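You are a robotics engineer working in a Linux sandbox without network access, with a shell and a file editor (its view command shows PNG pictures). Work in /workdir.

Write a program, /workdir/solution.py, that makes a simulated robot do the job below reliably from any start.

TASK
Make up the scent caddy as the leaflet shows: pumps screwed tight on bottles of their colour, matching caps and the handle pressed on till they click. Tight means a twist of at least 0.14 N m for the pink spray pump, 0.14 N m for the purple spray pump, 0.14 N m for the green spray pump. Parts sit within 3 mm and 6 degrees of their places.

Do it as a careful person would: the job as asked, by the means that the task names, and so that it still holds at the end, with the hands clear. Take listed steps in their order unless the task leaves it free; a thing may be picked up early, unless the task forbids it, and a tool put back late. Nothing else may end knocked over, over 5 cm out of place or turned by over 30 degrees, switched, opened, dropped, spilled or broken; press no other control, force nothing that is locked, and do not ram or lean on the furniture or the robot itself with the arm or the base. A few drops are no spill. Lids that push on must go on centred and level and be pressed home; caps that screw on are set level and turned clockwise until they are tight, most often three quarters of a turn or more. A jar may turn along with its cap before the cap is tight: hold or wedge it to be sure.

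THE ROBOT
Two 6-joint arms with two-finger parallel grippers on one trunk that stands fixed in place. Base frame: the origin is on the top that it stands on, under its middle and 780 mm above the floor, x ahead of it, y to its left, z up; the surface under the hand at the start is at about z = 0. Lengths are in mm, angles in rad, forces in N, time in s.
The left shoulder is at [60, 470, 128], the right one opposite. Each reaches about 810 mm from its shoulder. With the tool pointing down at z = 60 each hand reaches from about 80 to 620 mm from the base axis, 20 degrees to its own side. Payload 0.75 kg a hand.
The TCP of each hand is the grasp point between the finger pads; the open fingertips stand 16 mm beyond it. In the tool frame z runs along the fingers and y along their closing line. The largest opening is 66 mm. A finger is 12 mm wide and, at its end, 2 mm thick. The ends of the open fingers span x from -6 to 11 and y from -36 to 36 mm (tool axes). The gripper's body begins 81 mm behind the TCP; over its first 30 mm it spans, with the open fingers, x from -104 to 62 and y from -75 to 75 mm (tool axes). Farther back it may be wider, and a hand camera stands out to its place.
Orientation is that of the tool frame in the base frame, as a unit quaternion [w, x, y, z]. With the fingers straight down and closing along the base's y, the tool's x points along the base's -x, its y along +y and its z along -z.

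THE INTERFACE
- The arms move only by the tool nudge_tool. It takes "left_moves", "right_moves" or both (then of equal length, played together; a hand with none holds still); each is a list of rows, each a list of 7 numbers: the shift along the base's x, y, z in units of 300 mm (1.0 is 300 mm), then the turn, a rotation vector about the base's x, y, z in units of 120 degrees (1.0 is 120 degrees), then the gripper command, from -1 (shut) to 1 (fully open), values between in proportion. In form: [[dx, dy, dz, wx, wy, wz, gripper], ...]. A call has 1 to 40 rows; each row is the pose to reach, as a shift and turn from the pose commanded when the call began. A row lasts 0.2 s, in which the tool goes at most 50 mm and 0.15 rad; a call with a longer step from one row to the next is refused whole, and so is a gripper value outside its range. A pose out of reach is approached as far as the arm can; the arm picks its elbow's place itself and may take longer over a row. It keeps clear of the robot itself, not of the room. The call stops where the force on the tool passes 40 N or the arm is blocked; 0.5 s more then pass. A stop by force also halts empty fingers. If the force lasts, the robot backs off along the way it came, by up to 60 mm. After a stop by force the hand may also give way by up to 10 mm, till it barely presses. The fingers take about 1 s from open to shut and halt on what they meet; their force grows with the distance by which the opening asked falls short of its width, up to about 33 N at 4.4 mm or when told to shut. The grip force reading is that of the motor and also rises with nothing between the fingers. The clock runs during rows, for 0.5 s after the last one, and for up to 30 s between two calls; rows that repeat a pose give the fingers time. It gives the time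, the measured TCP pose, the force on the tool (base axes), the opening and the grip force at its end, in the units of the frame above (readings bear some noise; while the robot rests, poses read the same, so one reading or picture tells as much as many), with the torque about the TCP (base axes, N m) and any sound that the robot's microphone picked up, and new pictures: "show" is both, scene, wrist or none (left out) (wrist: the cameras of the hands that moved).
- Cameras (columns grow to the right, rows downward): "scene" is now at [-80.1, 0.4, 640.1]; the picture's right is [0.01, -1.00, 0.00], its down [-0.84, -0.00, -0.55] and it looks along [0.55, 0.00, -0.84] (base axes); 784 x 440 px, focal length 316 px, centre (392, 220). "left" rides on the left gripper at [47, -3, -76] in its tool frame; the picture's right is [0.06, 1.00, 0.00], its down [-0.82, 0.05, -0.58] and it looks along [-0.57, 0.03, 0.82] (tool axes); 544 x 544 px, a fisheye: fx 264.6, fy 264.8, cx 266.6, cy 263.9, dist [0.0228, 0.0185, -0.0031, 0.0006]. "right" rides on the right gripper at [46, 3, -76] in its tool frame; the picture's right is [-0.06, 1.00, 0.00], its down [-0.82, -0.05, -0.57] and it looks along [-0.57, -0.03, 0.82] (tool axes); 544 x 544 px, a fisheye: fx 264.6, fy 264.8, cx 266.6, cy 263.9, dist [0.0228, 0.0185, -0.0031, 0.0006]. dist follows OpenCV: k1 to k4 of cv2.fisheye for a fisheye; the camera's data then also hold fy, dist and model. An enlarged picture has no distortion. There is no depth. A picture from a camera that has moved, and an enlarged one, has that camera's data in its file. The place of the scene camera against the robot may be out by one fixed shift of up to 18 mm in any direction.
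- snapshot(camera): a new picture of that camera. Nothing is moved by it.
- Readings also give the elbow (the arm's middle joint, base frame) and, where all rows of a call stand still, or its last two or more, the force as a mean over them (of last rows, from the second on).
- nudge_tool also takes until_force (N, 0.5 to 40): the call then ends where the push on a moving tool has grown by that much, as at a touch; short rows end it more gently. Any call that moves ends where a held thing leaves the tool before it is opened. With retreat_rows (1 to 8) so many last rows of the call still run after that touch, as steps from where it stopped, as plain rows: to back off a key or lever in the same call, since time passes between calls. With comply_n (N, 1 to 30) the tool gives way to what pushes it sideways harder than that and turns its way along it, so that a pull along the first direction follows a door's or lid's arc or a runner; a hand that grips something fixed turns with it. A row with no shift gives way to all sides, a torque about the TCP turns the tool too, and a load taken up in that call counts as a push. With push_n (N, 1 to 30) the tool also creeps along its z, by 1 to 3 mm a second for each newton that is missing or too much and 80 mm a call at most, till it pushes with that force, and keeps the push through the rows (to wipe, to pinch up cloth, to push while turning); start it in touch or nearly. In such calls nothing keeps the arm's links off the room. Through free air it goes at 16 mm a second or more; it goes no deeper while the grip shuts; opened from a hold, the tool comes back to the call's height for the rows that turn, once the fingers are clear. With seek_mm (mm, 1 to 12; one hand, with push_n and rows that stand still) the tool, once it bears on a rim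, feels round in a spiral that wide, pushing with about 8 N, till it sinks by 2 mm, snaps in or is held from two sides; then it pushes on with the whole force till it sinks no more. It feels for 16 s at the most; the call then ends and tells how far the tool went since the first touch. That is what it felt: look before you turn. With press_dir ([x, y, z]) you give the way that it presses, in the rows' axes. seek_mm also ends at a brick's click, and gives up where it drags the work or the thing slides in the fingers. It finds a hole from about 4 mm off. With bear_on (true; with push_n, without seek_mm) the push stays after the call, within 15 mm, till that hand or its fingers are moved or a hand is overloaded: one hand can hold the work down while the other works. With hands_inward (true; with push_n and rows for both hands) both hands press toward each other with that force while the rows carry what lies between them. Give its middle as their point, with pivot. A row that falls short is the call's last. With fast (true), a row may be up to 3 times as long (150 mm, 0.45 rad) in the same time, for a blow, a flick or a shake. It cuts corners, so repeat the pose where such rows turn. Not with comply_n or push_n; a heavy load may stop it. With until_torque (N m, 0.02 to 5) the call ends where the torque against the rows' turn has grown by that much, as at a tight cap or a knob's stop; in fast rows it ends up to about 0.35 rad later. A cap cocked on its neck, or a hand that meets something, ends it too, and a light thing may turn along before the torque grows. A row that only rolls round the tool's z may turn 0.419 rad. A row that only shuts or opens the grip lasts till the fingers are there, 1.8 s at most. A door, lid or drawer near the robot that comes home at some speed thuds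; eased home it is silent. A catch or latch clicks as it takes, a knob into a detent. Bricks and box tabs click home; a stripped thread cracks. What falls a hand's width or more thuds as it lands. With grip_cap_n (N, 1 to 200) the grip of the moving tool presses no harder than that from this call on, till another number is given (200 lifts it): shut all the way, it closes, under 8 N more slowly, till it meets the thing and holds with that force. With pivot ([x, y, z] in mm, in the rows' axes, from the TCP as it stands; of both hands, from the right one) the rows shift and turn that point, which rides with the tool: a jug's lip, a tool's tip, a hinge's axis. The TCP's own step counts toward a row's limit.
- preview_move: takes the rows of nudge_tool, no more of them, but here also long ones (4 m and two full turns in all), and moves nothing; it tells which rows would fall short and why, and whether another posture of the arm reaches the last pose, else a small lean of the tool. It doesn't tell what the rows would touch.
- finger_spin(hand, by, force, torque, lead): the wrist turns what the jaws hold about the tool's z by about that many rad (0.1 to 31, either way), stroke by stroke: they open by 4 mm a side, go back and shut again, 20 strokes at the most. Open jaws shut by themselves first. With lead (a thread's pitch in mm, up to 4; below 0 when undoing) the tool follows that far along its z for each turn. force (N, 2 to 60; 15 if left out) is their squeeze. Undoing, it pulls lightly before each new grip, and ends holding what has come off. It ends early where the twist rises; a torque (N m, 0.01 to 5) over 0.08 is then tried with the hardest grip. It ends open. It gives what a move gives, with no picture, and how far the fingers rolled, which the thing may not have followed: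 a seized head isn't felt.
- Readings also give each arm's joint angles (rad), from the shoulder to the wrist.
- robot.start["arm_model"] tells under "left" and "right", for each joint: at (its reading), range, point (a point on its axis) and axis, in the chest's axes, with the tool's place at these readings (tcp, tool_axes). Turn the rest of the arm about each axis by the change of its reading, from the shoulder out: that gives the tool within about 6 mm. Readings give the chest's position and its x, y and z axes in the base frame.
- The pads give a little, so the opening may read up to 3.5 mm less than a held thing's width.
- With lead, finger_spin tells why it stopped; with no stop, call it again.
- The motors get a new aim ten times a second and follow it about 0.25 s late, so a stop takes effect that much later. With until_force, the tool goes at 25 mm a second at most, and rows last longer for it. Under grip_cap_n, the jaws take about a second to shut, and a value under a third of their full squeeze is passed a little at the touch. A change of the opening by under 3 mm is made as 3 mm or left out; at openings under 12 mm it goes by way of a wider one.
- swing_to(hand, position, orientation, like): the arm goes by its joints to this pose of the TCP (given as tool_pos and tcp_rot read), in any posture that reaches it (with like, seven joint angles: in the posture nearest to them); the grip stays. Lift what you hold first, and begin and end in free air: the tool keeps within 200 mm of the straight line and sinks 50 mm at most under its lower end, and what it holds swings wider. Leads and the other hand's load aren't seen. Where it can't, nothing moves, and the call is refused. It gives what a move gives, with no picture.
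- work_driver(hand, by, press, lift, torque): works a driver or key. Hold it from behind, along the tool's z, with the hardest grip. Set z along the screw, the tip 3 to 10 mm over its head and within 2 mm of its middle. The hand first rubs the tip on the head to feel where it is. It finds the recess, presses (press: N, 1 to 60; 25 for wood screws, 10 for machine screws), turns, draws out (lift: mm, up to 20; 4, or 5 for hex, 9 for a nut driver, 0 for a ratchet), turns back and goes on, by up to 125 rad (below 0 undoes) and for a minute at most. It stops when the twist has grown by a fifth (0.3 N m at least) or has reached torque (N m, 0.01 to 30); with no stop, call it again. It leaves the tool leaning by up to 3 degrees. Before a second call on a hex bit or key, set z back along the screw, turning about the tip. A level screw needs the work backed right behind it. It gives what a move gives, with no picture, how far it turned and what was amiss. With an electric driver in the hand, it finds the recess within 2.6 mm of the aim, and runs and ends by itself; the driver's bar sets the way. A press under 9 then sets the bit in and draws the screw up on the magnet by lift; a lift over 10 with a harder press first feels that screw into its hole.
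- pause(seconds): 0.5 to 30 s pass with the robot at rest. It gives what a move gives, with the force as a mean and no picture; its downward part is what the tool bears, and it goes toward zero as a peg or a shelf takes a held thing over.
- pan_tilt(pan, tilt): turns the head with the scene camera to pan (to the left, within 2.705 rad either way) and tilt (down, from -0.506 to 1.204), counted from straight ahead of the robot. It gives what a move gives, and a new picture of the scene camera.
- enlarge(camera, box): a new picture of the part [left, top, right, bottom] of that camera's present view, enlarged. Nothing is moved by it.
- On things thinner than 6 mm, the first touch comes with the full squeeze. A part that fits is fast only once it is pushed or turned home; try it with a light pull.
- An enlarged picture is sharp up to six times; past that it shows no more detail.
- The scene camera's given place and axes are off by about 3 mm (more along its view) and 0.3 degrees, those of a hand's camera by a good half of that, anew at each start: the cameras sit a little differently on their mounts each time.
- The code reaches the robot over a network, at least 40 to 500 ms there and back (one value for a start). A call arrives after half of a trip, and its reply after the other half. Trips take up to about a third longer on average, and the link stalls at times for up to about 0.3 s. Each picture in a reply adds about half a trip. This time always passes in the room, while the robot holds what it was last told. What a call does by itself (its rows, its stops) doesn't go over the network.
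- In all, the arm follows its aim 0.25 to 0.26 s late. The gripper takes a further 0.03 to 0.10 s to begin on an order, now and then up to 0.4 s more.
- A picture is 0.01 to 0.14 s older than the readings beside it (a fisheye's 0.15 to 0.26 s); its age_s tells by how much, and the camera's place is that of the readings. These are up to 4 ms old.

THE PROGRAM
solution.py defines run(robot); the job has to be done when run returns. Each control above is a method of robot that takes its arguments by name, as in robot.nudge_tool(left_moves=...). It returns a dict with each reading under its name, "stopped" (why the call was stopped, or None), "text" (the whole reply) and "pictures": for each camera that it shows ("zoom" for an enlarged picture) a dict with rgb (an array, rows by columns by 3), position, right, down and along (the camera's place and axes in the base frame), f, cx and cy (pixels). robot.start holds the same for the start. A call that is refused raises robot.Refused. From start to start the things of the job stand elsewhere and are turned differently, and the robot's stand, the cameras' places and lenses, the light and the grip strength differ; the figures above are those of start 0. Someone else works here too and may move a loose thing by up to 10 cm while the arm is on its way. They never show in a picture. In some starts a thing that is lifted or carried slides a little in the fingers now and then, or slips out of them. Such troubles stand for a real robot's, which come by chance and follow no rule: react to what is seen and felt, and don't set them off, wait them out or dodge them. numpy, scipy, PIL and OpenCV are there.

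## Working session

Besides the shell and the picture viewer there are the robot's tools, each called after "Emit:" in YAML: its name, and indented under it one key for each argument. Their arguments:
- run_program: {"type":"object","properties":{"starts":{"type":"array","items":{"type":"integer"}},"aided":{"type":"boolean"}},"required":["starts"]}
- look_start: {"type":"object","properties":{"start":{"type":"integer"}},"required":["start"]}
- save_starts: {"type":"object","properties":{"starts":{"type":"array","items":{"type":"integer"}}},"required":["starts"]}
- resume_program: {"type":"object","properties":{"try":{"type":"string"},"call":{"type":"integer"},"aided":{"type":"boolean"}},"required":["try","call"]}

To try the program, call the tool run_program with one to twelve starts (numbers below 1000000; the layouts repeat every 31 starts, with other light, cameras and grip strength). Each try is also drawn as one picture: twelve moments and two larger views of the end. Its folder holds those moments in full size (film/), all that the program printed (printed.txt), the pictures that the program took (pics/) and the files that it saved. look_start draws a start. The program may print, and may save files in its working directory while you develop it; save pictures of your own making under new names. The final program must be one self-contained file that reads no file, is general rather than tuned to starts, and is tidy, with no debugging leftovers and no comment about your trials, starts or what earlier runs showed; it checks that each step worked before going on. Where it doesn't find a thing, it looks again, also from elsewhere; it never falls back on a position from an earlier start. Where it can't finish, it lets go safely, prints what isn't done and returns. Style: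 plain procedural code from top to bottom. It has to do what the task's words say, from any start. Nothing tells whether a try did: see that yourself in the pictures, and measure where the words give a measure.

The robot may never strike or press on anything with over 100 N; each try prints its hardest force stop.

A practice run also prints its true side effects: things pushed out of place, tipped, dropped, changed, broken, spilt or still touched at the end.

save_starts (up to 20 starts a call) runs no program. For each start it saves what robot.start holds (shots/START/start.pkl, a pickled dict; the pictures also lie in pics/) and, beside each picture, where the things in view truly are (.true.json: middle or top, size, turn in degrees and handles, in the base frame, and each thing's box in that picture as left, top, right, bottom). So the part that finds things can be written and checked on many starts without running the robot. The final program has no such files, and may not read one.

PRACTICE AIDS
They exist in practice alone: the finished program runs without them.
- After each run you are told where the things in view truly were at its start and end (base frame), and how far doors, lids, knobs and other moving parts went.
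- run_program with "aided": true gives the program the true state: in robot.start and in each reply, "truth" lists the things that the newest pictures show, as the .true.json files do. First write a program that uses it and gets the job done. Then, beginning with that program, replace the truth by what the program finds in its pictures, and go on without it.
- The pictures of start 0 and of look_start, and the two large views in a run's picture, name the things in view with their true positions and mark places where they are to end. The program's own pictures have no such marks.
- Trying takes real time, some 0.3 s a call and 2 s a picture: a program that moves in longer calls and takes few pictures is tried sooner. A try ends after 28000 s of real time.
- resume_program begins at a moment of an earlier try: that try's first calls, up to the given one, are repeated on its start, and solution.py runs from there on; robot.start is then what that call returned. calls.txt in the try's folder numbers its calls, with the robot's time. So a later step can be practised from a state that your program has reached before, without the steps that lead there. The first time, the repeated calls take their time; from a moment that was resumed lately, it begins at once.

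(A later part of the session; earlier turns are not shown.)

Emit:
run_program:
  starts: [571715,918238,920753,608379,515725,697929,305608,265236,253988,371965,758748,374943]

```text
start 571715: the program ran to its end; ended at 1433 s after 856 calls; force stops 0; side effects: none; picture: runs/047_start571715/film.png
truly, at the start (base frame, mm): pink scent bottle middle [305.0, 275.0, 57.0], turned -90.0 degrees; purple scent bottle middle [305.0, 200.0, 57.0], turned -90.0 degrees; green scent bottle middle [305.0, 350.0, 57.0], turned -90.0 degrees; pink spray pump middle [385.0, -277.0, 71.0], turned -90.0 degrees; purple spray pump middle [385.0, -215.0, 71.0], turned -90.0 degrees; green spray pump middle [385.0, -153.0, 71.0], turned -90.0 degrees; pink dust cap middle [303.0, -332.0, 22.0], turned 92.0 degrees; purple dust cap middle [290.0, -215.0, 22.0], turned -90.0 degrees; green dust cap middle [290.0, -153.0, 22.0], turned -90.0 degrees; grey carrying handle middle [420.0, 275.0, 84.0], turned -90.0 degrees; white bottle holder middle [335.0, 30.0, 31.0], turned -90.0 degrees; scent sprayer board middle [345.0, 30.0, 43.0], turned -90.0 degrees; leaflet middle [630.0, 200.0, 133.0], turned -90.0 degrees; bunch of keys middle [207.0, -394.0, 4.0], turned -90.0 degrees; heat dial middle [674.0, -164.0, 101.0], turned to 0.0 degrees (shut 0.0, open 270.0); spray head middle [624.0, -365.0, 111.0], turned 152.0 degrees
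truly, at the end (base frame, mm): pink scent bottle middle [335.0, 93.0, 61.0], turned -90.0 degrees; purple scent bottle middle [335.0, 31.0, 61.0], turned -90.0 degrees; green scent bottle middle [335.0, -32.0, 61.0], turned -90.0 degrees; pink spray pump middle [335.0, 93.0, 80.0], turned -9.0 degrees; purple spray pump middle [335.0, 31.0, 80.0], turned -118.0 degrees; green spray pump middle [335.0, -32.0, 80.0], turned -42.0 degrees; pink dust cap middle [335.0, 93.0, 125.0], turned -143.0 degrees; purple dust cap middle [335.0, 31.0, 125.0], turned -6.0 degrees; green dust cap middle [335.0, -32.0, 125.0], turned -10.0 degrees; grey carrying handle middle [335.0, 31.0, 114.0], turned -90.0 degrees; bunch of keys middle [207.0, -394.0, 4.0], turned -90.0 degrees; right brass key middle [231.0, -431.0, 2.0], turned to -60.0 degrees (shut -60.0, open 60.0); left brass key middle [200.0, -418.0, 2.0], turned to -60.0 degrees (shut -60.0, open 60.0); folded blue jersey middle [405.0, -598.0, 93.0], turned -91.0 degrees; folded brown cloth middle [427.0, -625.0, 119.0], its own corners [[293.0, -514.0, 117.0], [295.0, -520.0, 119.0], [299.0, -521.0, 121.0], [306.0, -517.0, 122.0]], 27% lying open; folded teal batik headscarf middle [429.0, -634.0, 126.0], its own corners [[308.0, -530.0, 125.0], [309.0, -536.0, 126.0], [314.0, -536.0, 128.0], [320.0, -533.0, 129.0]], 27% lying open
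truly, parts that move: heat dial turns from 0 (shut) to 270 (open) degrees: 0 at the start, 0 to 0 on the way, 0 at the end; left brass key turns from -60 (shut) to 60 (open) degrees: -60 at the start, -60 to -60 on the way, -60 at the end; right brass key turns from -60 (shut) to 60 (open) degrees: -60 at the start, -60 to -60 on the way, -60 at the end; spray trigger turns from 0 (shut) to 20 (open) degrees: -0 at the start, -0 to -0 on the way, -0 at the end
The caddy is made up.

start 918238: the program ran to its end; ended at 1333 s after 888 calls; force stops 0; side effects: none; picture: runs/047_start918238/film.png
truly, at the start (base frame, mm): pink scent bottle middle [305.0, 225.0, 57.0], turned -90.0 degrees; purple scent bottle middle [305.0, 150.0, 57.0], turned -90.0 degrees; green scent bottle middle [305.0, 300.0, 57.0], turned -90.0 degrees; pink spray pump middle [385.0, -327.0, 71.0], turned -90.0 degrees; purple spray pump middle [385.0, -265.0, 71.0], turned -90.0 degrees; green spray pump middle [385.0, -203.0, 71.0], turned -90.0 degrees; pink dust cap middle [241.0, -388.0, 22.0], turned -1.0 degrees; purple dust cap middle [307.0, -418.0, 13.0], turned -43.0 degrees; green dust cap middle [290.0, -203.0, 22.0], turned -90.0 degrees; grey carrying handle middle [420.0, 225.0, 84.0], turned -90.0 degrees; white bottle holder middle [335.0, -20.0, 31.0], turned -90.0 degrees; scent sprayer board middle [345.0, -20.0, 43.0], turned -90.0 degrees; bunch of keys middle [207.0, -444.0, 4.0], turned -90.0 degrees; leaflet middle [630.0, 150.0, 133.0], turned -90.0 degrees; left brass key middle [200.0, -468.0, 2.0], turned to -60.0 degrees (shut -60.0, open 60.0); spray head middle [624.0, -415.0, 111.0], turned 152.0 degrees
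truly, at the end (base frame, mm): pink scent bottle middle [334.0, 42.0, 61.0], turned -90.0 degrees; purple scent bottle middle [335.0, -21.0, 61.0], turned -90.0 degrees; green scent bottle middle [335.0, -82.0, 61.0], turned -90.0 degrees; pink spray pump middle [334.0, 42.0, 80.0], turned -104.0 degrees; purple spray pump middle [335.0, -21.0, 80.0], turned -100.0 degrees; green spray pump middle [335.0, -82.0, 80.0], turned -117.0 degrees; pink dust cap middle [334.0, 42.0, 125.0], turned 164.0 degrees; purple dust cap middle [335.0, -21.0, 125.0], turned 125.0 degrees; green dust cap middle [335.0, -82.0, 125.0], turned -93.0 degrees; grey carrying handle middle [334.0, -21.0, 114.0], turned -90.0 degrees; bunch of keys middle [207.0, -444.0, 4.0], turned -90.0 degrees; left brass key middle [200.0, -468.0, 2.0], turned to -60.0 degrees (shut -60.0, open 60.0); right brass key middle [231.0, -481.0, 2.0], turned to -60.0 degrees (shut -60.0, open 60.0); folded blue jersey middle [405.0, -648.0, 93.0], turned -91.0 degrees; folded brown cloth middle [427.0, -675.0, 119.0], its own corners [[293.0, -564.0, 117.0], [295.0, -570.0, 119.0], [299.0, -571.0, 121.0], [306.0, -567.0, 122.0]], 27% lying open; folded teal batik headscarf middle [429.0, -684.0, 126.0], its own corners [[308.0, -580.0, 125.0], [309.0, -586.0, 126.0], [314.0, -586.0, 128.0], [320.0, -583.0, 129.0]], 27% lying open
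truly, parts that move: left brass key turns from -60 (shut) to 60 (open) degrees: -60 at the start, -60 to -60 on the way, -60 at the end; right brass key turns from -60 (shut) to 60 (open) degrees: -60 at the start, -60 to -60 on the way, -60 at the end; heat dial turns from 0 (shut) to 270 (open) degrees: 0 at the start, 0 to 0 on the way, 0 at the end; spray trigger turns from 0 (shut) to 20 (open) degrees: -0 at the start, -0 to -0 on the way, -0 at the end
The caddy is made up.

start 920753: the program ran to its end; ended at 1300 s after 878 calls; force stops 0; side effects: none; picture: runs/047_start920753/film.png
truly, at the start (base frame, mm): pink scent bottle middle [305.0, 225.0, 57.0], turned -90.0 degrees; purple scent bottle middle [305.0, 150.0, 57.0], turned -90.0 degrees; green scent bottle middle [305.0, 300.0, 57.0], turned -90.0 degrees; pink spray pump middle [385.0, -327.0, 71.0], turned -90.0 degrees; purple spray pump middle [385.0, -265.0, 71.0], turned -90.0 degrees; green spray pump middle [385.0, -203.0, 71.0], turned -90.0 degrees; pink dust cap middle [344.0, -412.0, 12.0], turned -1.0 degrees; purple dust cap middle [290.0, -265.0, 22.0], turned -90.0 degrees; green dust cap middle [290.0, -203.0, 22.0], turned -90.0 degrees; grey carrying handle middle [420.0, 225.0, 84.0], turned -90.0 degrees; white bottle holder middle [335.0, -20.0, 31.0], turned -90.0 degrees; scent sprayer board middle [345.0, -20.0, 43.0], turned -90.0 degrees; spray head middle [624.0, -415.0, 111.0], turned 152.0 degrees; bunch of keys middle [208.0, -444.0, 4.0], turned -90.0 degrees; right brass key middle [231.0, -481.0, 2.0], turned to -60.0 degrees (shut -60.0, open 60.0); left brass key middle [200.0, -468.0, 2.0], turned to -60.0 degrees (shut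 -60.0, open 60.0)
truly, at the end (base frame, mm): pink scent bottle middle [334.0, 42.0, 61.0], turned -90.0 degrees; purple scent bottle middle [334.0, -21.0, 61.0], turned -90.0 degrees; green scent bottle middle [335.0, -83.0, 61.0], turned -90.0 degrees; pink spray pump middle [334.0, 42.0, 80.0], turned -100.0 degrees; purple spray pump middle [334.0, -21.0, 80.0], turned -99.0 degrees; green spray pump middle [335.0, -83.0, 80.0], turned -115.0 degrees; pink dust cap middle [334.0, 42.0, 125.0], turned 175.0 degrees; purple dust cap middle [334.0, -21.0, 125.0], turned -13.0 degrees; green dust cap middle [335.0, -83.0, 125.0], turned -68.0 degrees; grey carrying handle middle [335.0, -21.0, 114.0], turned -90.0 degrees; bunch of keys middle [208.0, -444.0, 4.0], turned -90.0 degrees; left brass key middle [200.0, -468.0, 2.0], turned to -60.0 degrees (shut -60.0, open 60.0); right brass key middle [231.0, -481.0, 2.0], turned to -60.0 degrees (shut -60.0, open 60.0); folded blue jersey middle [405.0, -648.0, 93.0], turned -91.0 degrees; folded brown cloth middle [427.0, -675.0, 119.0], its own corners [[293.0, -564.0, 117.0], [295.0, -570.0, 119.0], [299.0, -571.0, 121.0], [306.0, -567.0, 122.0]], 27% lying open; folded teal batik headscarf middle [429.0, -684.0, 126.0], its own corners [[309.0, -580.0, 125.0], [310.0, -586.0, 126.0], [314.0, -586.0, 128.0], [320.0, -583.0, 129.0]], 27% lying open
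truly, parts that move: right brass key turns from -60 (shut) to 60 (open) degrees: -60 at the start, -60 to -60 on the way, -60 at the end; left brass key turns from -60 (shut) to 60 (open) degrees: -60 at the start, -60 to -60 on the way, -60 at the end; heat dial turns from 0 (shut) to 270 (open) degrees: 0 at the start, 0 to 0 on the way, 0 at the end; spray trigger turns from 0 (shut) to 20 (open) degrees: -0 at the start, -0 to -0 on the way, -0 at the end
The caddy is made up.

start 608379: the program ran to its end; ended at 1194 s after 831 calls; force stops 0; side effects: none; picture: runs/047_start608379/film.png
truly, at the start (base frame, mm): pink scent bottle middle [305.0, 225.0, 57.0], turned -90.0 degrees; purple scent bottle middle [305.0, 150.0, 57.0], turned -90.0 degrees; green scent bottle middle [305.0, 300.0, 57.0], turned -90.0 degrees; pink spray pump middle [385.0, -327.0, 71.0], turned -90.0 degrees; purple spray pump middle [385.0, -265.0, 71.0], turned -90.0 degrees; green spray pump middle [385.0, -203.0, 71.0], turned -90.0 degrees; pink dust cap middle [290.0, -327.0, 22.0], turned -90.0 degrees; purple dust cap middle [288.0, -405.0, 13.0], turned 56.0 degrees; green dust cap middle [290.0, -203.0, 22.0], turned -90.0 degrees; grey carrying handle middle [420.0, 225.0, 84.0], turned -90.0 degrees; white bottle holder middle [335.0, -20.0, 31.0], turned -90.0 degrees; scent sprayer board middle [345.0, -20.0, 43.0], turned -90.0 degrees; leaflet middle [630.0, 150.0, 133.0], turned -90.0 degrees; spray head middle [624.0, -415.0, 111.0], turned 152.0 degrees; heat dial middle [674.0, -214.0, 101.0], turned to 0.0 degrees (shut 0.0, open 270.0); bunch of keys middle [207.0, -444.0, 4.0], turned -90.0 degrees
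truly, at the end (base frame, mm): pink scent bottle middle [335.0, 41.0, 61.0], turned -90.0 degrees; purple scent bottle middle [335.0, -21.0, 61.0], turned -90.0 degrees; green scent bottle middle [335.0, -83.0, 61.0], turned -90.0 degrees; pink spray pump middle [335.0, 41.0, 80.0], turned -100.0 degrees; purple spray pump middle [335.0, -21.0, 80.0], turned -99.0 degrees; green spray pump middle [335.0, -83.0, 80.0], turned -110.0 degrees; pink dust cap middle [335.0, 41.0, 125.0], turned 66.0 degrees; purple dust cap middle [335.0, -21.0, 125.0], turned -174.0 degrees; green dust cap middle [335.0, -83.0, 125.0], turned -69.0 degrees; grey carrying handle middle [335.0, -21.0, 114.0], turned -90.0 degrees; bunch of keys middle [207.0, -444.0, 4.0], turned -90.0 degrees; left brass key middle [200.0, -468.0, 2.0], turned to -60.0 degrees (shut -60.0, open 60.0); right brass key middle [231.0, -481.0, 2.0], turned to -60.0 degrees (shut -60.0, open 60.0); folded blue jersey middle [405.0, -648.0, 93.0], turned -91.0 degrees; folded brown cloth middle [427.0, -675.0, 119.0], its own corners [[293.0, -564.0, 117.0], [295.0, -570.0, 119.0], [299.0, -571.0, 121.0], [306.0, -567.0, 122.0]], 27% lying open; folded teal batik headscarf middle [429.0, -684.0, 126.0], its own corners [[308.0, -580.0, 125.0], [309.0, -586.0, 126.0], [314.0, -586.0, 128.0], [320.0, -583.0, 129.0]], 27% lying open
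truly, parts that move: heat dial turns from 0 (shut) to 270 (open) degrees: 0 at the start, 0 to 0 on the way, 0 at the end; left brass key turns from -60 (shut) to 60 (open) degrees: -60 at the start, -60 to -60 on the way, -60 at the end; right brass key turns from -60 (shut) to 60 (open) degrees: -60 at the start, -60 to -60 on the way, -60 at the end; spray trigger turns from 0 (shut) to 20 (open) degrees: -0 at the start, -0 to -0 on the way, -0 at the end
The caddy is made up.

start 515725: the program ran to its end; ended at 1328 s after 849 calls; force stops 0; side effects: none; picture: runs/047_start515725/film.png
truly, at the start (base frame, mm): pink scent bottle middle [305.0, 275.0, 57.0], turned -90.0 degrees; purple scent bottle middle [305.0, 200.0, 57.0], turned -90.0 degrees; green scent bottle middle [305.0, 350.0, 57.0], turned -90.0 degrees; pink spray pump middle [385.0, -277.0, 71.0], turned -90.0 degrees; purple spray pump middle [385.0, -215.0, 71.0], turned -90.0 degrees; green spray pump middle [385.0, -153.0, 71.0], turned -90.0 degrees; pink dust cap middle [348.0, -338.0, 22.0], turned 138.0 degrees; purple dust cap middle [293.0, -368.0, 13.0], turned -67.0 degrees; green dust cap middle [290.0, -153.0, 22.0], turned -90.0 degrees; grey carrying handle middle [420.0, 275.0, 84.0], turned -90.0 degrees; white bottle holder middle [335.0, 30.0, 31.0], turned -90.0 degrees; scent sprayer board middle [345.0, 30.0, 43.0], turned -90.0 degrees; leaflet middle [630.0, 200.0, 133.0], turned -90.0 degrees; heat dial middle [674.0, -164.0, 101.0], turned to 0.0 degrees (shut 0.0, open 270.0); bunch of keys middle [207.0, -394.0, 4.0], turned -90.0 degrees; spray head middle [624.0, -365.0, 111.0], turned 152.0 degrees
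truly, at the end (base frame, mm): pink scent bottle middle [335.0, 93.0, 61.0], turned -91.0 degrees; purple scent bottle middle [335.0, 31.0, 61.0], turned -90.0 degrees; green scent bottle middle [335.0, -32.0, 61.0], turned -90.0 degrees; pink spray pump middle [335.0, 93.0, 80.0], turned -112.0 degrees; purple spray pump middle [335.0, 31.0, 80.0], turned -100.0 degrees; green spray pump middle [335.0, -32.0, 80.0], turned -40.0 degrees; pink dust cap middle [335.0, 93.0, 125.0], turned -137.0 degrees; purple dust cap middle [335.0, 31.0, 125.0], turned 64.0 degrees; green dust cap middle [335.0, -32.0, 125.0], turned -5.0 degrees; grey carrying handle middle [335.0, 30.0, 114.0], turned -90.0 degrees; bunch of keys middle [207.0, -394.0, 4.0], turned -90.0 degrees; left brass key middle [200.0, -418.0, 2.0], turned to -60.0 degrees (shut -60.0, open 60.0); right brass key middle [231.0, -431.0, 2.0], turned to -60.0 degrees (shut -60.0, open 60.0); folded blue jersey middle [405.0, -598.0, 93.0], turned -91.0 degrees; folded brown cloth middle [427.0, -625.0, 119.0], its own corners [[293.0, -514.0, 117.0], [295.0, -520.0, 119.0], [299.0, -521.0, 121.0], [306.0, -517.0, 122.0]], 27% lying open; folded teal batik headscarf middle [429.0, -634.0, 126.0], its own corners [[308.0, -530.0, 125.0], [309.0, -536.0, 126.0], [314.0, -536.0, 128.0], [320.0, -533.0, 129.0]], 27% lying open
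truly, parts that move: heat dial turns from 0 (shut) to 270 (open) degrees: 0 at the start, 0 to 0 on the way, 0 at the end; right brass key turns from -60 (shut) to 60 (open) degrees: -60 at the start, -60 to -60 on the way, -60 at the end; left brass key turns from -60 (shut) to 60 (open) degrees: -60 at the start, -60 to -60 on the way, -60 at the end; spray trigger turns from 0 (shut) to 20 (open) degrees: -0 at the start, -0 to -0 on the way, -0 at the end
The caddy is made up.

start 697929: the program ran to its end; ended at 1202 s after 880 calls; force stops 0; side effects: none; picture: runs/047_start697929/film.png
truly, at the start (base frame, mm): pink scent bottle middle [305.0, 225.0, 57.0], turned -90.0 degrees; purple scent bottle middle [305.0, 150.0, 57.0], turned -90.0 degrees; green scent bottle middle [305.0, 300.0, 57.0], turned -90.0 degrees; pink spray pump middle [385.0, -327.0, 71.0], turned -90.0 degrees; purple spray pump middle [385.0, -265.0, 71.0], turned -90.0 degrees; green spray pump middle [385.0, -203.0, 71.0], turned -90.0 degrees; pink dust cap middle [241.0, -418.0, 12.0], turned 12.0 degrees; purple dust cap middle [290.0, -265.0, 22.0], turned -90.0 degrees; green dust cap middle [290.0, -203.0, 22.0], turned -90.0 degrees; grey carrying handle middle [420.0, 225.0, 84.0], turned -90.0 degrees; white bottle holder middle [335.0, -20.0, 31.0], turned -90.0 degrees; scent sprayer board middle [345.0, -20.0, 43.0], turned -90.0 degrees; bunch of keys middle [207.0, -444.0, 4.0], turned -90.0 degrees; spray head middle [624.0, -415.0, 111.0], turned 152.0 degrees; right brass key middle [231.0, -481.0, 2.0], turned to -60.0 degrees (shut -60.0, open 60.0); left brass key middle [200.0, -468.0, 2.0], turned to -60.0 degrees (shut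 -60.0, open 60.0)
truly, at the end (base frame, mm): pink scent bottle middle [335.0, 42.0, 61.0], turned -91.0 degrees; purple scent bottle middle [335.0, -21.0, 61.0], turned -90.0 degrees; green scent bottle middle [334.0, -83.0, 61.0], turned -90.0 degrees; pink spray pump middle [335.0, 42.0, 80.0], turned -102.0 degrees; purple spray pump middle [335.0, -21.0, 80.0], turned -104.0 degrees; green spray pump middle [334.0, -83.0, 80.0], turned -100.0 degrees; pink dust cap middle [335.0, 42.0, 125.0], turned -83.0 degrees; purple dust cap middle [335.0, -21.0, 125.0], turned 15.0 degrees; green dust cap middle [334.0, -83.0, 125.0], turned -89.0 degrees; grey carrying handle middle [335.0, -21.0, 114.0], turned -90.0 degrees; bunch of keys middle [207.0, -444.0, 4.0], turned -90.0 degrees; left brass key middle [200.0, -468.0, 2.0], turned to -60.0 degrees (shut -60.0, open 60.0); right brass key middle [231.0, -481.0, 2.0], turned to -60.0 degrees (shut -60.0, open 60.0); folded blue jersey middle [405.0, -648.0, 93.0], turned -91.0 degrees; folded brown cloth middle [427.0, -675.0, 119.0], its own corners [[293.0, -564.0, 117.0], [295.0, -570.0, 119.0], [299.0, -571.0, 121.0], [306.0, -567.0, 122.0]], 27% lying open; folded teal batik headscarf middle [429.0, -684.0, 126.0], its own corners [[308.0, -580.0, 125.0], [309.0, -586.0, 126.0], [314.0, -586.0, 128.0], [320.0, -583.0, 129.0]], 27% lying open
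truly, parts that move: right brass key turns from -60 (shut) to 60 (open) degrees: -60 at the start, -60 to -60 on the way, -60 at the end; left brass key turns from -60 (shut) to 60 (open) degrees: -60 at the start, -60 to -60 on the way, -60 at the end; heat dial turns from 0 (shut) to 270 (open) degrees: 0 at the start, 0 to 0 on the way, 0 at the end; spray trigger turns from 0 (shut) to 20 (open) degrees: -0 at the start, -0 to -0 on the way, -0 at the end
The caddy is made up.

start 305608: the program ran to its end; ended at 1274 s after 864 calls; force stops 0; side effects: none; picture: runs/047_start305608/film.png
truly, at the start (base frame, mm): pink scent bottle middle [305.0, 225.0, 57.0], turned -90.0 degrees; purple scent bottle middle [305.0, 150.0, 57.0], turned -90.0 degrees; green scent bottle middle [305.0, 300.0, 57.0], turned -90.0 degrees; pink spray pump middle [385.0, -327.0, 71.0], turned -90.0 degrees; purple spray pump middle [385.0, -265.0, 71.0], turned -90.0 degrees; green spray pump middle [385.0, -203.0, 71.0], turned -90.0 degrees; pink dust cap middle [290.0, -327.0, 22.0], turned -90.0 degrees; purple dust cap middle [290.0, -265.0, 22.0], turned -90.0 degrees; green dust cap middle [290.0, -203.0, 22.0], turned -90.0 degrees; grey carrying handle middle [420.0, 225.0, 84.0], turned -90.0 degrees; white bottle holder middle [335.0, -20.0, 31.0], turned -90.0 degrees; scent sprayer board middle [345.0, -20.0, 43.0], turned -90.0 degrees; bunch of keys middle [207.0, -444.0, 4.0], turned -90.0 degrees; spray head middle [624.0, -415.0, 111.0], turned 152.0 degrees; leaflet middle [630.0, 150.0, 133.0], turned -90.0 degrees; left brass key middle [200.0, -468.0, 2.0], turned to -60.0 degrees (shut -60.0, open 60.0)
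truly, at the end (base frame, mm): pink scent bottle middle [335.0, 41.0, 61.0], turned -90.0 degrees; purple scent bottle middle [335.0, -21.0, 61.0], turned -90.0 degrees; green scent bottle middle [335.0, -83.0, 61.0], turned -90.0 degrees; pink spray pump middle [335.0, 41.0, 80.0], turned -1.0 degrees; purple spray pump middle [335.0, -21.0, 80.0], turned -99.0 degrees; green spray pump middle [335.0, -83.0, 80.0], turned -118.0 degrees; pink dust cap middle [335.0, 41.0, 125.0], turned 13.0 degrees; purple dust cap middle [335.0, -21.0, 125.0], turned 17.0 degrees; green dust cap middle [335.0, -83.0, 125.0], turned -70.0 degrees; grey carrying handle middle [335.0, -21.0, 114.0], turned -90.0 degrees; bunch of keys middle [207.0, -444.0, 4.0], turned -90.0 degrees; left brass key middle [200.0, -468.0, 2.0], turned to -60.0 degrees (shut -60.0, open 60.0); right brass key middle [231.0, -481.0, 2.0], turned to -60.0 degrees (shut -60.0, open 60.0); folded blue jersey middle [405.0, -648.0, 93.0], turned -91.0 degrees; folded brown cloth middle [427.0, -675.0, 119.0], its own corners [[293.0, -564.0, 117.0], [295.0, -570.0, 119.0], [299.0, -571.0, 121.0], [306.0, -567.0, 122.0]], 27% lying open; folded teal batik headscarf middle [429.0, -684.0, 126.0], its own corners [[308.0, -580.0, 125.0], [309.0, -586.0, 126.0], [314.0, -586.0, 128.0], [320.0, -583.0, 129.0]], 27% lying open
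truly, parts that move: left brass key turns from -60 (shut) to 60 (open) degrees: -60 at the start, -60 to -60 on the way, -60 at the end; right brass key turns from -60 (shut) to 60 (open) degrees: -60 at the start, -60 to -60 on the way, -60 at the end; heat dial turns from 0 (shut) to 270 (open) degrees: 0 at the start, 0 to 0 on the way, 0 at the end; spray trigger turns from 0 (shut) to 20 (open) degrees: -0 at the start, -0 to -0 on the way, -0 at the end
The caddy is made up.

start 265236: the program ran to its end; ended at 1187 s after 828 calls; force stops 0; side effects: none; picture: runs/047_start265236/film.png
truly, at the start (base frame, mm): pink scent bottle middle [305.0, 225.0, 57.0], turned -90.0 degrees; purple scent bottle middle [305.0, 150.0, 57.0], turned -90.0 degrees; green scent bottle middle [305.0, 300.0, 57.0], turned -90.0 degrees; pink spray pump middle [385.0, -327.0, 71.0], turned -90.0 degrees; purple spray pump middle [385.0, -265.0, 71.0], turned -90.0 degrees; green spray pump middle [385.0, -203.0, 71.0], turned -90.0 degrees; pink dust cap middle [352.0, -383.0, 22.0], turned 173.0 degrees; purple dust cap middle [290.0, -265.0, 22.0], turned -90.0 degrees; green dust cap middle [290.0, -203.0, 22.0], turned -90.0 degrees; grey carrying handle middle [420.0, 225.0, 84.0], turned -90.0 degrees; white bottle holder middle [335.0, -20.0, 31.0], turned -90.0 degrees; scent sprayer board middle [345.0, -20.0, 43.0], turned -90.0 degrees; bunch of keys middle [208.0, -444.0, 4.0], turned -90.0 degrees; spray head middle [624.0, -415.0, 111.0], turned 152.0 degrees; leaflet middle [630.0, 150.0, 133.0], turned -90.0 degrees; right brass key middle [231.0, -481.0, 2.0], turned to -60.0 degrees (shut -60.0, open 60.0)
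truly, at the end (base frame, mm): pink scent bottle middle [334.0, 42.0, 61.0], turned -90.0 degrees; purple scent bottle middle [335.0, -21.0, 61.0], turned -90.0 degrees; green scent bottle middle [335.0, -83.0, 61.0], turned -91.0 degrees; pink spray pump middle [334.0, 42.0, 80.0], turned -97.0 degrees; purple spray pump middle [335.0, -21.0, 80.0], turned -103.0 degrees; green spray pump middle [335.0, -83.0, 80.0], turned -105.0 degrees; pink dust cap middle [334.0, 42.0, 125.0], turned -147.0 degrees; purple dust cap middle [335.0, -21.0, 125.0], turned 11.0 degrees; green dust cap middle [335.0, -83.0, 125.0], turned -96.0 degrees; grey carrying handle middle [335.0, -21.0, 114.0], turned -90.0 degrees; bunch of keys middle [208.0, -444.0, 4.0], turned -90.0 degrees; left brass key middle [200.0, -468.0, 2.0], turned to -60.0 degrees (shut -60.0, open 60.0); right brass key middle [231.0, -481.0, 2.0], turned to -60.0 degrees (shut -60.0, open 60.0); folded blue jersey middle [405.0, -648.0, 93.0], turned -91.0 degrees; folded brown cloth middle [427.0, -675.0, 119.0], its own corners [[293.0, -564.0, 117.0], [295.0, -570.0, 119.0], [299.0, -571.0, 121.0], [306.0, -567.0, 122.0]], 27% lying open; folded teal batik headscarf middle [429.0, -684.0, 126.0], its own corners [[309.0, -580.0, 125.0], [310.0, -586.0, 126.0], [314.0, -586.0, 128.0], [320.0, -583.0, 129.0]], 27% lying open
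truly, parts that move: right brass key turns from -60 (shut) to 60 (open) degrees: -60 at the start, -60 to -60 on the way, -60 at the end; left brass key turns from -60 (shut) to 60 (open) degrees: -60 at the start, -60 to -60 on the way, -60 at the end; heat dial turns from 0 (shut) to 270 (open) degrees: 0 at the start, 0 to 0 on the way, 0 at the end; spray trigger turns from 0 (shut) to 20 (open) degrees: -0 at the start, -0 to -0 on the way, -0 at the end
The caddy is made up.

start 253988: the program ran to its end; ended at 1239 s after 846 calls; force stops 0; side effects: none; picture: runs/047_start253988/film.png
truly, at the start (base frame, mm): pink scent bottle middle [305.0, 225.0, 57.0], turned -90.0 degrees; purple scent bottle middle [305.0, 150.0, 57.0], turned -90.0 degrees; green scent bottle middle [305.0, 300.0, 57.0], turned -90.0 degrees; pink spray pump middle [385.0, -327.0, 71.0], turned -90.0 degrees; purple spray pump middle [385.0, -265.0, 71.0], turned -90.0 degrees; green spray pump middle [385.0, -203.0, 71.0], turned -90.0 degrees; pink dust cap middle [315.0, -408.0, 12.0], turned 3.0 degrees; purple dust cap middle [290.0, -265.0, 22.0], turned -90.0 degrees; green dust cap middle [290.0, -203.0, 22.0], turned -90.0 degrees; grey carrying handle middle [420.0, 225.0, 84.0], turned -90.0 degrees; white bottle holder middle [335.0, -20.0, 31.0], turned -90.0 degrees; scent sprayer board middle [345.0, -20.0, 43.0], turned -90.0 degrees; leaflet middle [630.0, 150.0, 133.0], turned -90.0 degrees; spray head middle [624.0, -415.0, 111.0], turned 152.0 degrees; bunch of keys middle [207.0, -444.0, 4.0], turned -90.0 degrees; heat dial middle [674.0, -214.0, 101.0], turned to 0.0 degrees (shut 0.0, open 270.0)
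truly, at the end (base frame, mm): pink scent bottle middle [335.0, 40.0, 61.0], turned -90.0 degrees; purple scent bottle middle [335.0, -21.0, 61.0], turned -90.0 degrees; green scent bottle middle [335.0, -83.0, 61.0], turned -90.0 degrees; pink spray pump middle [335.0, 40.0, 80.0], turned -107.0 degrees; purple spray pump middle [335.0, -21.0, 80.0], turned -104.0 degrees; green spray pump middle [335.0, -83.0, 80.0], turned -104.0 degrees; pink dust cap middle [335.0, 40.0, 125.0], turned -98.0 degrees; purple dust cap middle [335.0, -21.0, 125.0], turned 13.0 degrees; green dust cap middle [335.0, -83.0, 125.0], turned -64.0 degrees; grey carrying handle middle [335.0, -21.0, 114.0], turned -90.0 degrees; bunch of keys middle [207.0, -444.0, 4.0], turned -90.0 degrees; left brass key middle [200.0, -468.0, 2.0], turned to -60.0 degrees (shut -60.0, open 60.0); right brass key middle [231.0, -481.0, 2.0], turned to -60.0 degrees (shut -60.0, open 60.0); folded blue jersey middle [405.0, -648.0, 93.0], turned -91.0 degrees; folded brown cloth middle [427.0, -675.0, 119.0], its own corners [[293.0, -564.0, 117.0], [295.0, -570.0, 119.0], [299.0, -571.0, 121.0], [306.0, -567.0, 122.0]], 27% lying open; folded teal batik headscarf middle [429.0, -684.0, 126.0], its own corners [[308.0, -580.0, 125.0], [309.0, -586.0, 126.0], [314.0, -586.0, 128.0], [320.0, -583.0, 129.0]], 27% lying open
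truly, parts that move: heat dial turns from 0 (shut) to 270 (open) degrees: 0 at the start, 0 to 0 on the way, 0 at the end; right brass key turns from -60 (shut) to 60 (open) degrees: -60 at the start, -60 to -60 on the way, -60 at the end; left brass key turns from -60 (shut) to 60 (open) degrees: -60 at the start, -60 to -60 on the way, -60 at the end; spray trigger turns from 0 (shut) to 20 (open) degrees: -0 at the start, -0 to -0 on the way, -0 at the end
The caddy is made up.

start 371965: the program ran to its end; ended at 1564 s after 860 calls; force stops 0; side effects: none; picture: runs/047_start371965/film.png
truly, at the start (base frame, mm): pink scent bottle middle [305.0, 275.0, 57.0], turned -90.0 degrees; purple scent bottle middle [305.0, 200.0, 57.0], turned -90.0 degrees; green scent bottle middle [305.0, 350.0, 57.0], turned -90.0 degrees; pink spray pump middle [385.0, -277.0, 71.0], turned -90.0 degrees; purple spray pump middle [385.0, -215.0, 71.0], turned -90.0 degrees; green spray pump middle [385.0, -153.0, 71.0], turned -90.0 degrees; pink dust cap middle [317.0, -337.0, 22.0], turned -174.0 degrees; purple dust cap middle [290.0, -215.0, 22.0], turned -90.0 degrees; green dust cap middle [290.0, -153.0, 22.0], turned -90.0 degrees; grey carrying handle middle [420.0, 275.0, 84.0], turned -90.0 degrees; white bottle holder middle [335.0, 30.0, 31.0], turned -90.0 degrees; scent sprayer board middle [345.0, 30.0, 43.0], turned -90.0 degrees; heat dial middle [674.0, -164.0, 101.0], turned to 0.0 degrees (shut 0.0, open 270.0); spray head middle [624.0, -365.0, 111.0], turned 152.0 degrees; bunch of keys middle [207.0, -394.0, 4.0], turned -90.0 degrees; red iron middle [692.0, -121.0, 129.0], turned 150.0 degrees
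truly, at the end (base frame, mm): pink scent bottle middle [336.0, 92.0, 61.0], turned -90.0 degrees; purple scent bottle middle [336.0, 31.0, 61.0], turned -90.0 degrees; green scent bottle middle [335.0, -32.0, 61.0], turned -90.0 degrees; pink spray pump middle [336.0, 92.0, 80.0], turned -102.0 degrees; purple spray pump middle [336.0, 31.0, 80.0], turned -99.0 degrees; green spray pump middle [335.0, -32.0, 80.0], turned -37.0 degrees; pink dust cap middle [336.0, 92.0, 125.0], turned -67.0 degrees; purple dust cap middle [336.0, 31.0, 125.0], turned -4.0 degrees; green dust cap middle [335.0, -32.0, 125.0], turned -5.0 degrees; grey carrying handle middle [335.0, 31.0, 114.0], turned -90.0 degrees; bunch of keys middle [207.0, -394.0, 4.0], turned -90.0 degrees; left brass key middle [200.0, -418.0, 2.0], turned to -60.0 degrees (shut -60.0, open 60.0); right brass key middle [231.0, -431.0, 2.0], turned to -60.0 degrees (shut -60.0, open 60.0); folded blue jersey middle [405.0, -598.0, 93.0], turned -91.0 degrees; folded brown cloth middle [427.0, -625.0, 119.0], its own corners [[293.0, -514.0, 117.0], [295.0, -520.0, 119.0], [299.0, -521.0, 121.0], [306.0, -517.0, 122.0]], 27% lying open; folded teal batik headscarf middle [429.0, -634.0, 126.0], its own corners [[308.0, -530.0, 125.0], [309.0, -536.0, 126.0], [314.0, -536.0, 128.0], [320.0, -533.0, 129.0]], 27% lying open
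truly, parts that move: heat dial turns from 0 (shut) to 270 (open) degrees: 0 at the start, 0 to 0 on the way, 0 at the end; right brass key turns from -60 (shut) to 60 (open) degrees: -60 at the start, -60 to -60 on the way, -60 at the end; left brass key turns from -60 (shut) to 60 (open) degrees: -60 at the start, -60 to -60 on the way, -60 at the end; spray trigger turns from 0 (shut) to 20 (open) degrees: -0 at the start, -0 to -0 on the way, -0 at the end
The caddy is made up.

start 758748: the program ran to its end; ended at 1227 s after 866 calls; force stops 0; side effects: none; picture: runs/047_start758748/film.png
truly, at the start (base frame, mm): pink scent bottle middle [305.0, 225.0, 57.0], turned -90.0 degrees; purple scent bottle middle [305.0, 150.0, 57.0], turned -90.0 degrees; green scent bottle middle [305.0, 300.0, 57.0], turned -90.0 degrees; pink spray pump middle [385.0, -327.0, 71.0], turned -90.0 degrees; purple spray pump middle [385.0, -265.0, 71.0], turned -90.0 degrees; green spray pump middle [385.0, -203.0, 71.0], turned -90.0 degrees; pink dust cap middle [290.0, -327.0, 22.0], turned -90.0 degrees; purple dust cap middle [343.0, -417.0, 12.0], turned 5.0 degrees; green dust cap middle [290.0, -203.0, 22.0], turned -90.0 degrees; grey carrying handle middle [420.0, 225.0, 84.0], turned -90.0 degrees; white bottle holder middle [335.0, -20.0, 31.0], turned -90.0 degrees; scent sprayer board middle [345.0, -20.0, 43.0], turned -90.0 degrees; leaflet middle [630.0, 150.0, 133.0], turned -90.0 degrees; spray head middle [624.0, -415.0, 111.0], turned 152.0 degrees; heat dial middle [674.0, -214.0, 101.0], turned to 0.0 degrees (shut 0.0, open 270.0); bunch of keys middle [207.0, -444.0, 4.0], turned -90.0 degrees
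truly, at the end (base frame, mm): pink scent bottle middle [335.0, 42.0, 61.0], turned -90.0 degrees; purple scent bottle middle [335.0, -21.0, 61.0], turned -91.0 degrees; green scent bottle middle [335.0, -83.0, 61.0], turned -90.0 degrees; pink spray pump middle [335.0, 42.0, 80.0], turned 2.0 degrees; purple spray pump middle [335.0, -21.0, 80.0], turned -98.0 degrees; green spray pump middle [335.0, -83.0, 80.0], turned -114.0 degrees; pink dust cap middle [335.0, 42.0, 125.0], turned 14.0 degrees; purple dust cap middle [335.0, -21.0, 125.0], turned -173.0 degrees; green dust cap middle [335.0, -83.0, 125.0], turned -65.0 degrees; grey carrying handle middle [335.0, -21.0, 114.0], turned -90.0 degrees; bunch of keys middle [207.0, -444.0, 4.0], turned -90.0 degrees; left brass key middle [200.0, -468.0, 2.0], turned to -60.0 degrees (shut -60.0, open 60.0); right brass key middle [231.0, -481.0, 2.0], turned to -60.0 degrees (shut -60.0, open 60.0); folded blue jersey middle [405.0, -648.0, 93.0], turned -91.0 degrees; folded brown cloth middle [427.0, -675.0, 119.0], its own corners [[293.0, -564.0, 117.0], [295.0, -570.0, 119.0], [299.0, -571.0, 121.0], [306.0, -567.0, 122.0]], 27% lying open; folded teal batik headscarf middle [429.0, -684.0, 126.0], its own corners [[308.0, -580.0, 125.0], [309.0, -586.0, 126.0], [314.0, -586.0, 128.0], [320.0, -583.0, 129.0]], 27% lying open
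truly, parts that move: heat dial turns from 0 (shut) to 270 (open) degrees: 0 at the start, 0 to 0 on the way, 0 at the end; left brass key turns from -60 (shut) to 60 (open) degrees: -60 at the start, -60 to -60 on the way, -60 at the end; right brass key turns from -60 (shut) to 60 (open) degrees: -60 at the start, -60 to -60 on the way, -60 at the end; spray trigger turns from 0 (shut) to 20 (open) degrees: -0 at the start, -0 to -0 on the way, -0 at the end
The caddy is made up.

start 374943: the program ran to its end; ended at 1266 s after 869 calls; force stops 0; side effects: none; picture: runs/047_start374943/film.png
truly, at the start (base frame, mm): pink scent bottle middle [305.0, 225.0, 57.0], turned -90.0 degrees; purple scent bottle middle [305.0, 150.0, 57.0], turned -90.0 degrees; green scent bottle middle [305.0, 300.0, 57.0], turned -90.0 degrees; pink spray pump middle [385.0, -327.0, 71.0], turned -90.0 degrees; purple spray pump middle [385.0, -265.0, 71.0], turned -90.0 degrees; green spray pump middle [385.0, -203.0, 71.0], turned -90.0 degrees; pink dust cap middle [290.0, -327.0, 22.0], turned -90.0 degrees; purple dust cap middle [288.0, -412.0, 12.0], turned -2.0 degrees; green dust cap middle [290.0, -203.0, 22.0], turned -90.0 degrees; grey carrying handle middle [420.0, 225.0, 84.0], turned -90.0 degrees; white bottle holder middle [335.0, -20.0, 31.0], turned -90.0 degrees; scent sprayer board middle [345.0, -20.0, 43.0], turned -90.0 degrees; leaflet middle [630.0, 150.0, 133.0], turned -90.0 degrees; bunch of keys middle [207.0, -444.0, 4.0], turned -90.0 degrees; left brass key middle [200.0, -468.0, 2.0], turned to -60.0 degrees (shut -60.0, open 60.0); right brass key middle [231.0, -481.0, 2.0], turned to -60.0 degrees (shut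 -60.0, open 60.0)
truly, at the end (base frame, mm): pink scent bottle middle [335.0, 41.0, 61.0], turned -91.0 degrees; purple scent bottle middle [334.0, -21.0, 61.0], turned -90.0 degrees; green scent bottle middle [335.0, -83.0, 61.0], turned -90.0 degrees; pink spray pump middle [335.0, 41.0, 80.0], turned -1.0 degrees; purple spray pump middle [334.0, -21.0, 80.0], turned -102.0 degrees; green spray pump middle [335.0, -83.0, 80.0], turned -102.0 degrees; pink dust cap middle [335.0, 41.0, 125.0], turned 67.0 degrees; purple dust cap middle [334.0, -21.0, 125.0], turned -126.0 degrees; green dust cap middle [335.0, -83.0, 125.0], turned -96.0 degrees; grey carrying handle middle [335.0, -21.0, 114.0], turned -90.0 degrees; bunch of keys middle [207.0, -444.0, 4.0], turned -90.0 degrees; left brass key middle [200.0, -468.0, 2.0], turned to -60.0 degrees (shut -60.0, open 60.0); right brass key middle [231.0, -481.0, 2.0], turned to -60.0 degrees (shut -60.0, open 60.0); folded blue jersey middle [405.0, -648.0, 93.0], turned -91.0 degrees; folded brown cloth middle [427.0, -675.0, 119.0], its own corners [[293.0, -564.0, 117.0], [295.0, -570.0, 119.0], [299.0, -571.0, 121.0], [306.0, -567.0, 122.0]], 27% lying open; folded teal batik headscarf middle [429.0, -684.0, 126.0], its own corners [[308.0, -580.0, 125.0], [309.0, -586.0, 126.0], [314.0, -586.0, 128.0], [320.0, -583.0, 129.0]], 27% lying open
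truly, parts that move: left brass key turns from -60 (shut) to 60 (open) degrees: -60 at the start, -60 to -60 on the way, -60 at the end; right brass key turns from -60 (shut) to 60 (open) degrees: -60 at the start, -60 to -60 on the way, -60 at the end; heat dial turns from 0 (shut) to 270 (open) degrees: 0 at the start, 0 to 0 on the way, 0 at the end; spray trigger turns from 0 (shut) to 20 (open) degrees: -0 at the start, -0 to -0 on the way, -0 at the end
The caddy is made up.
```

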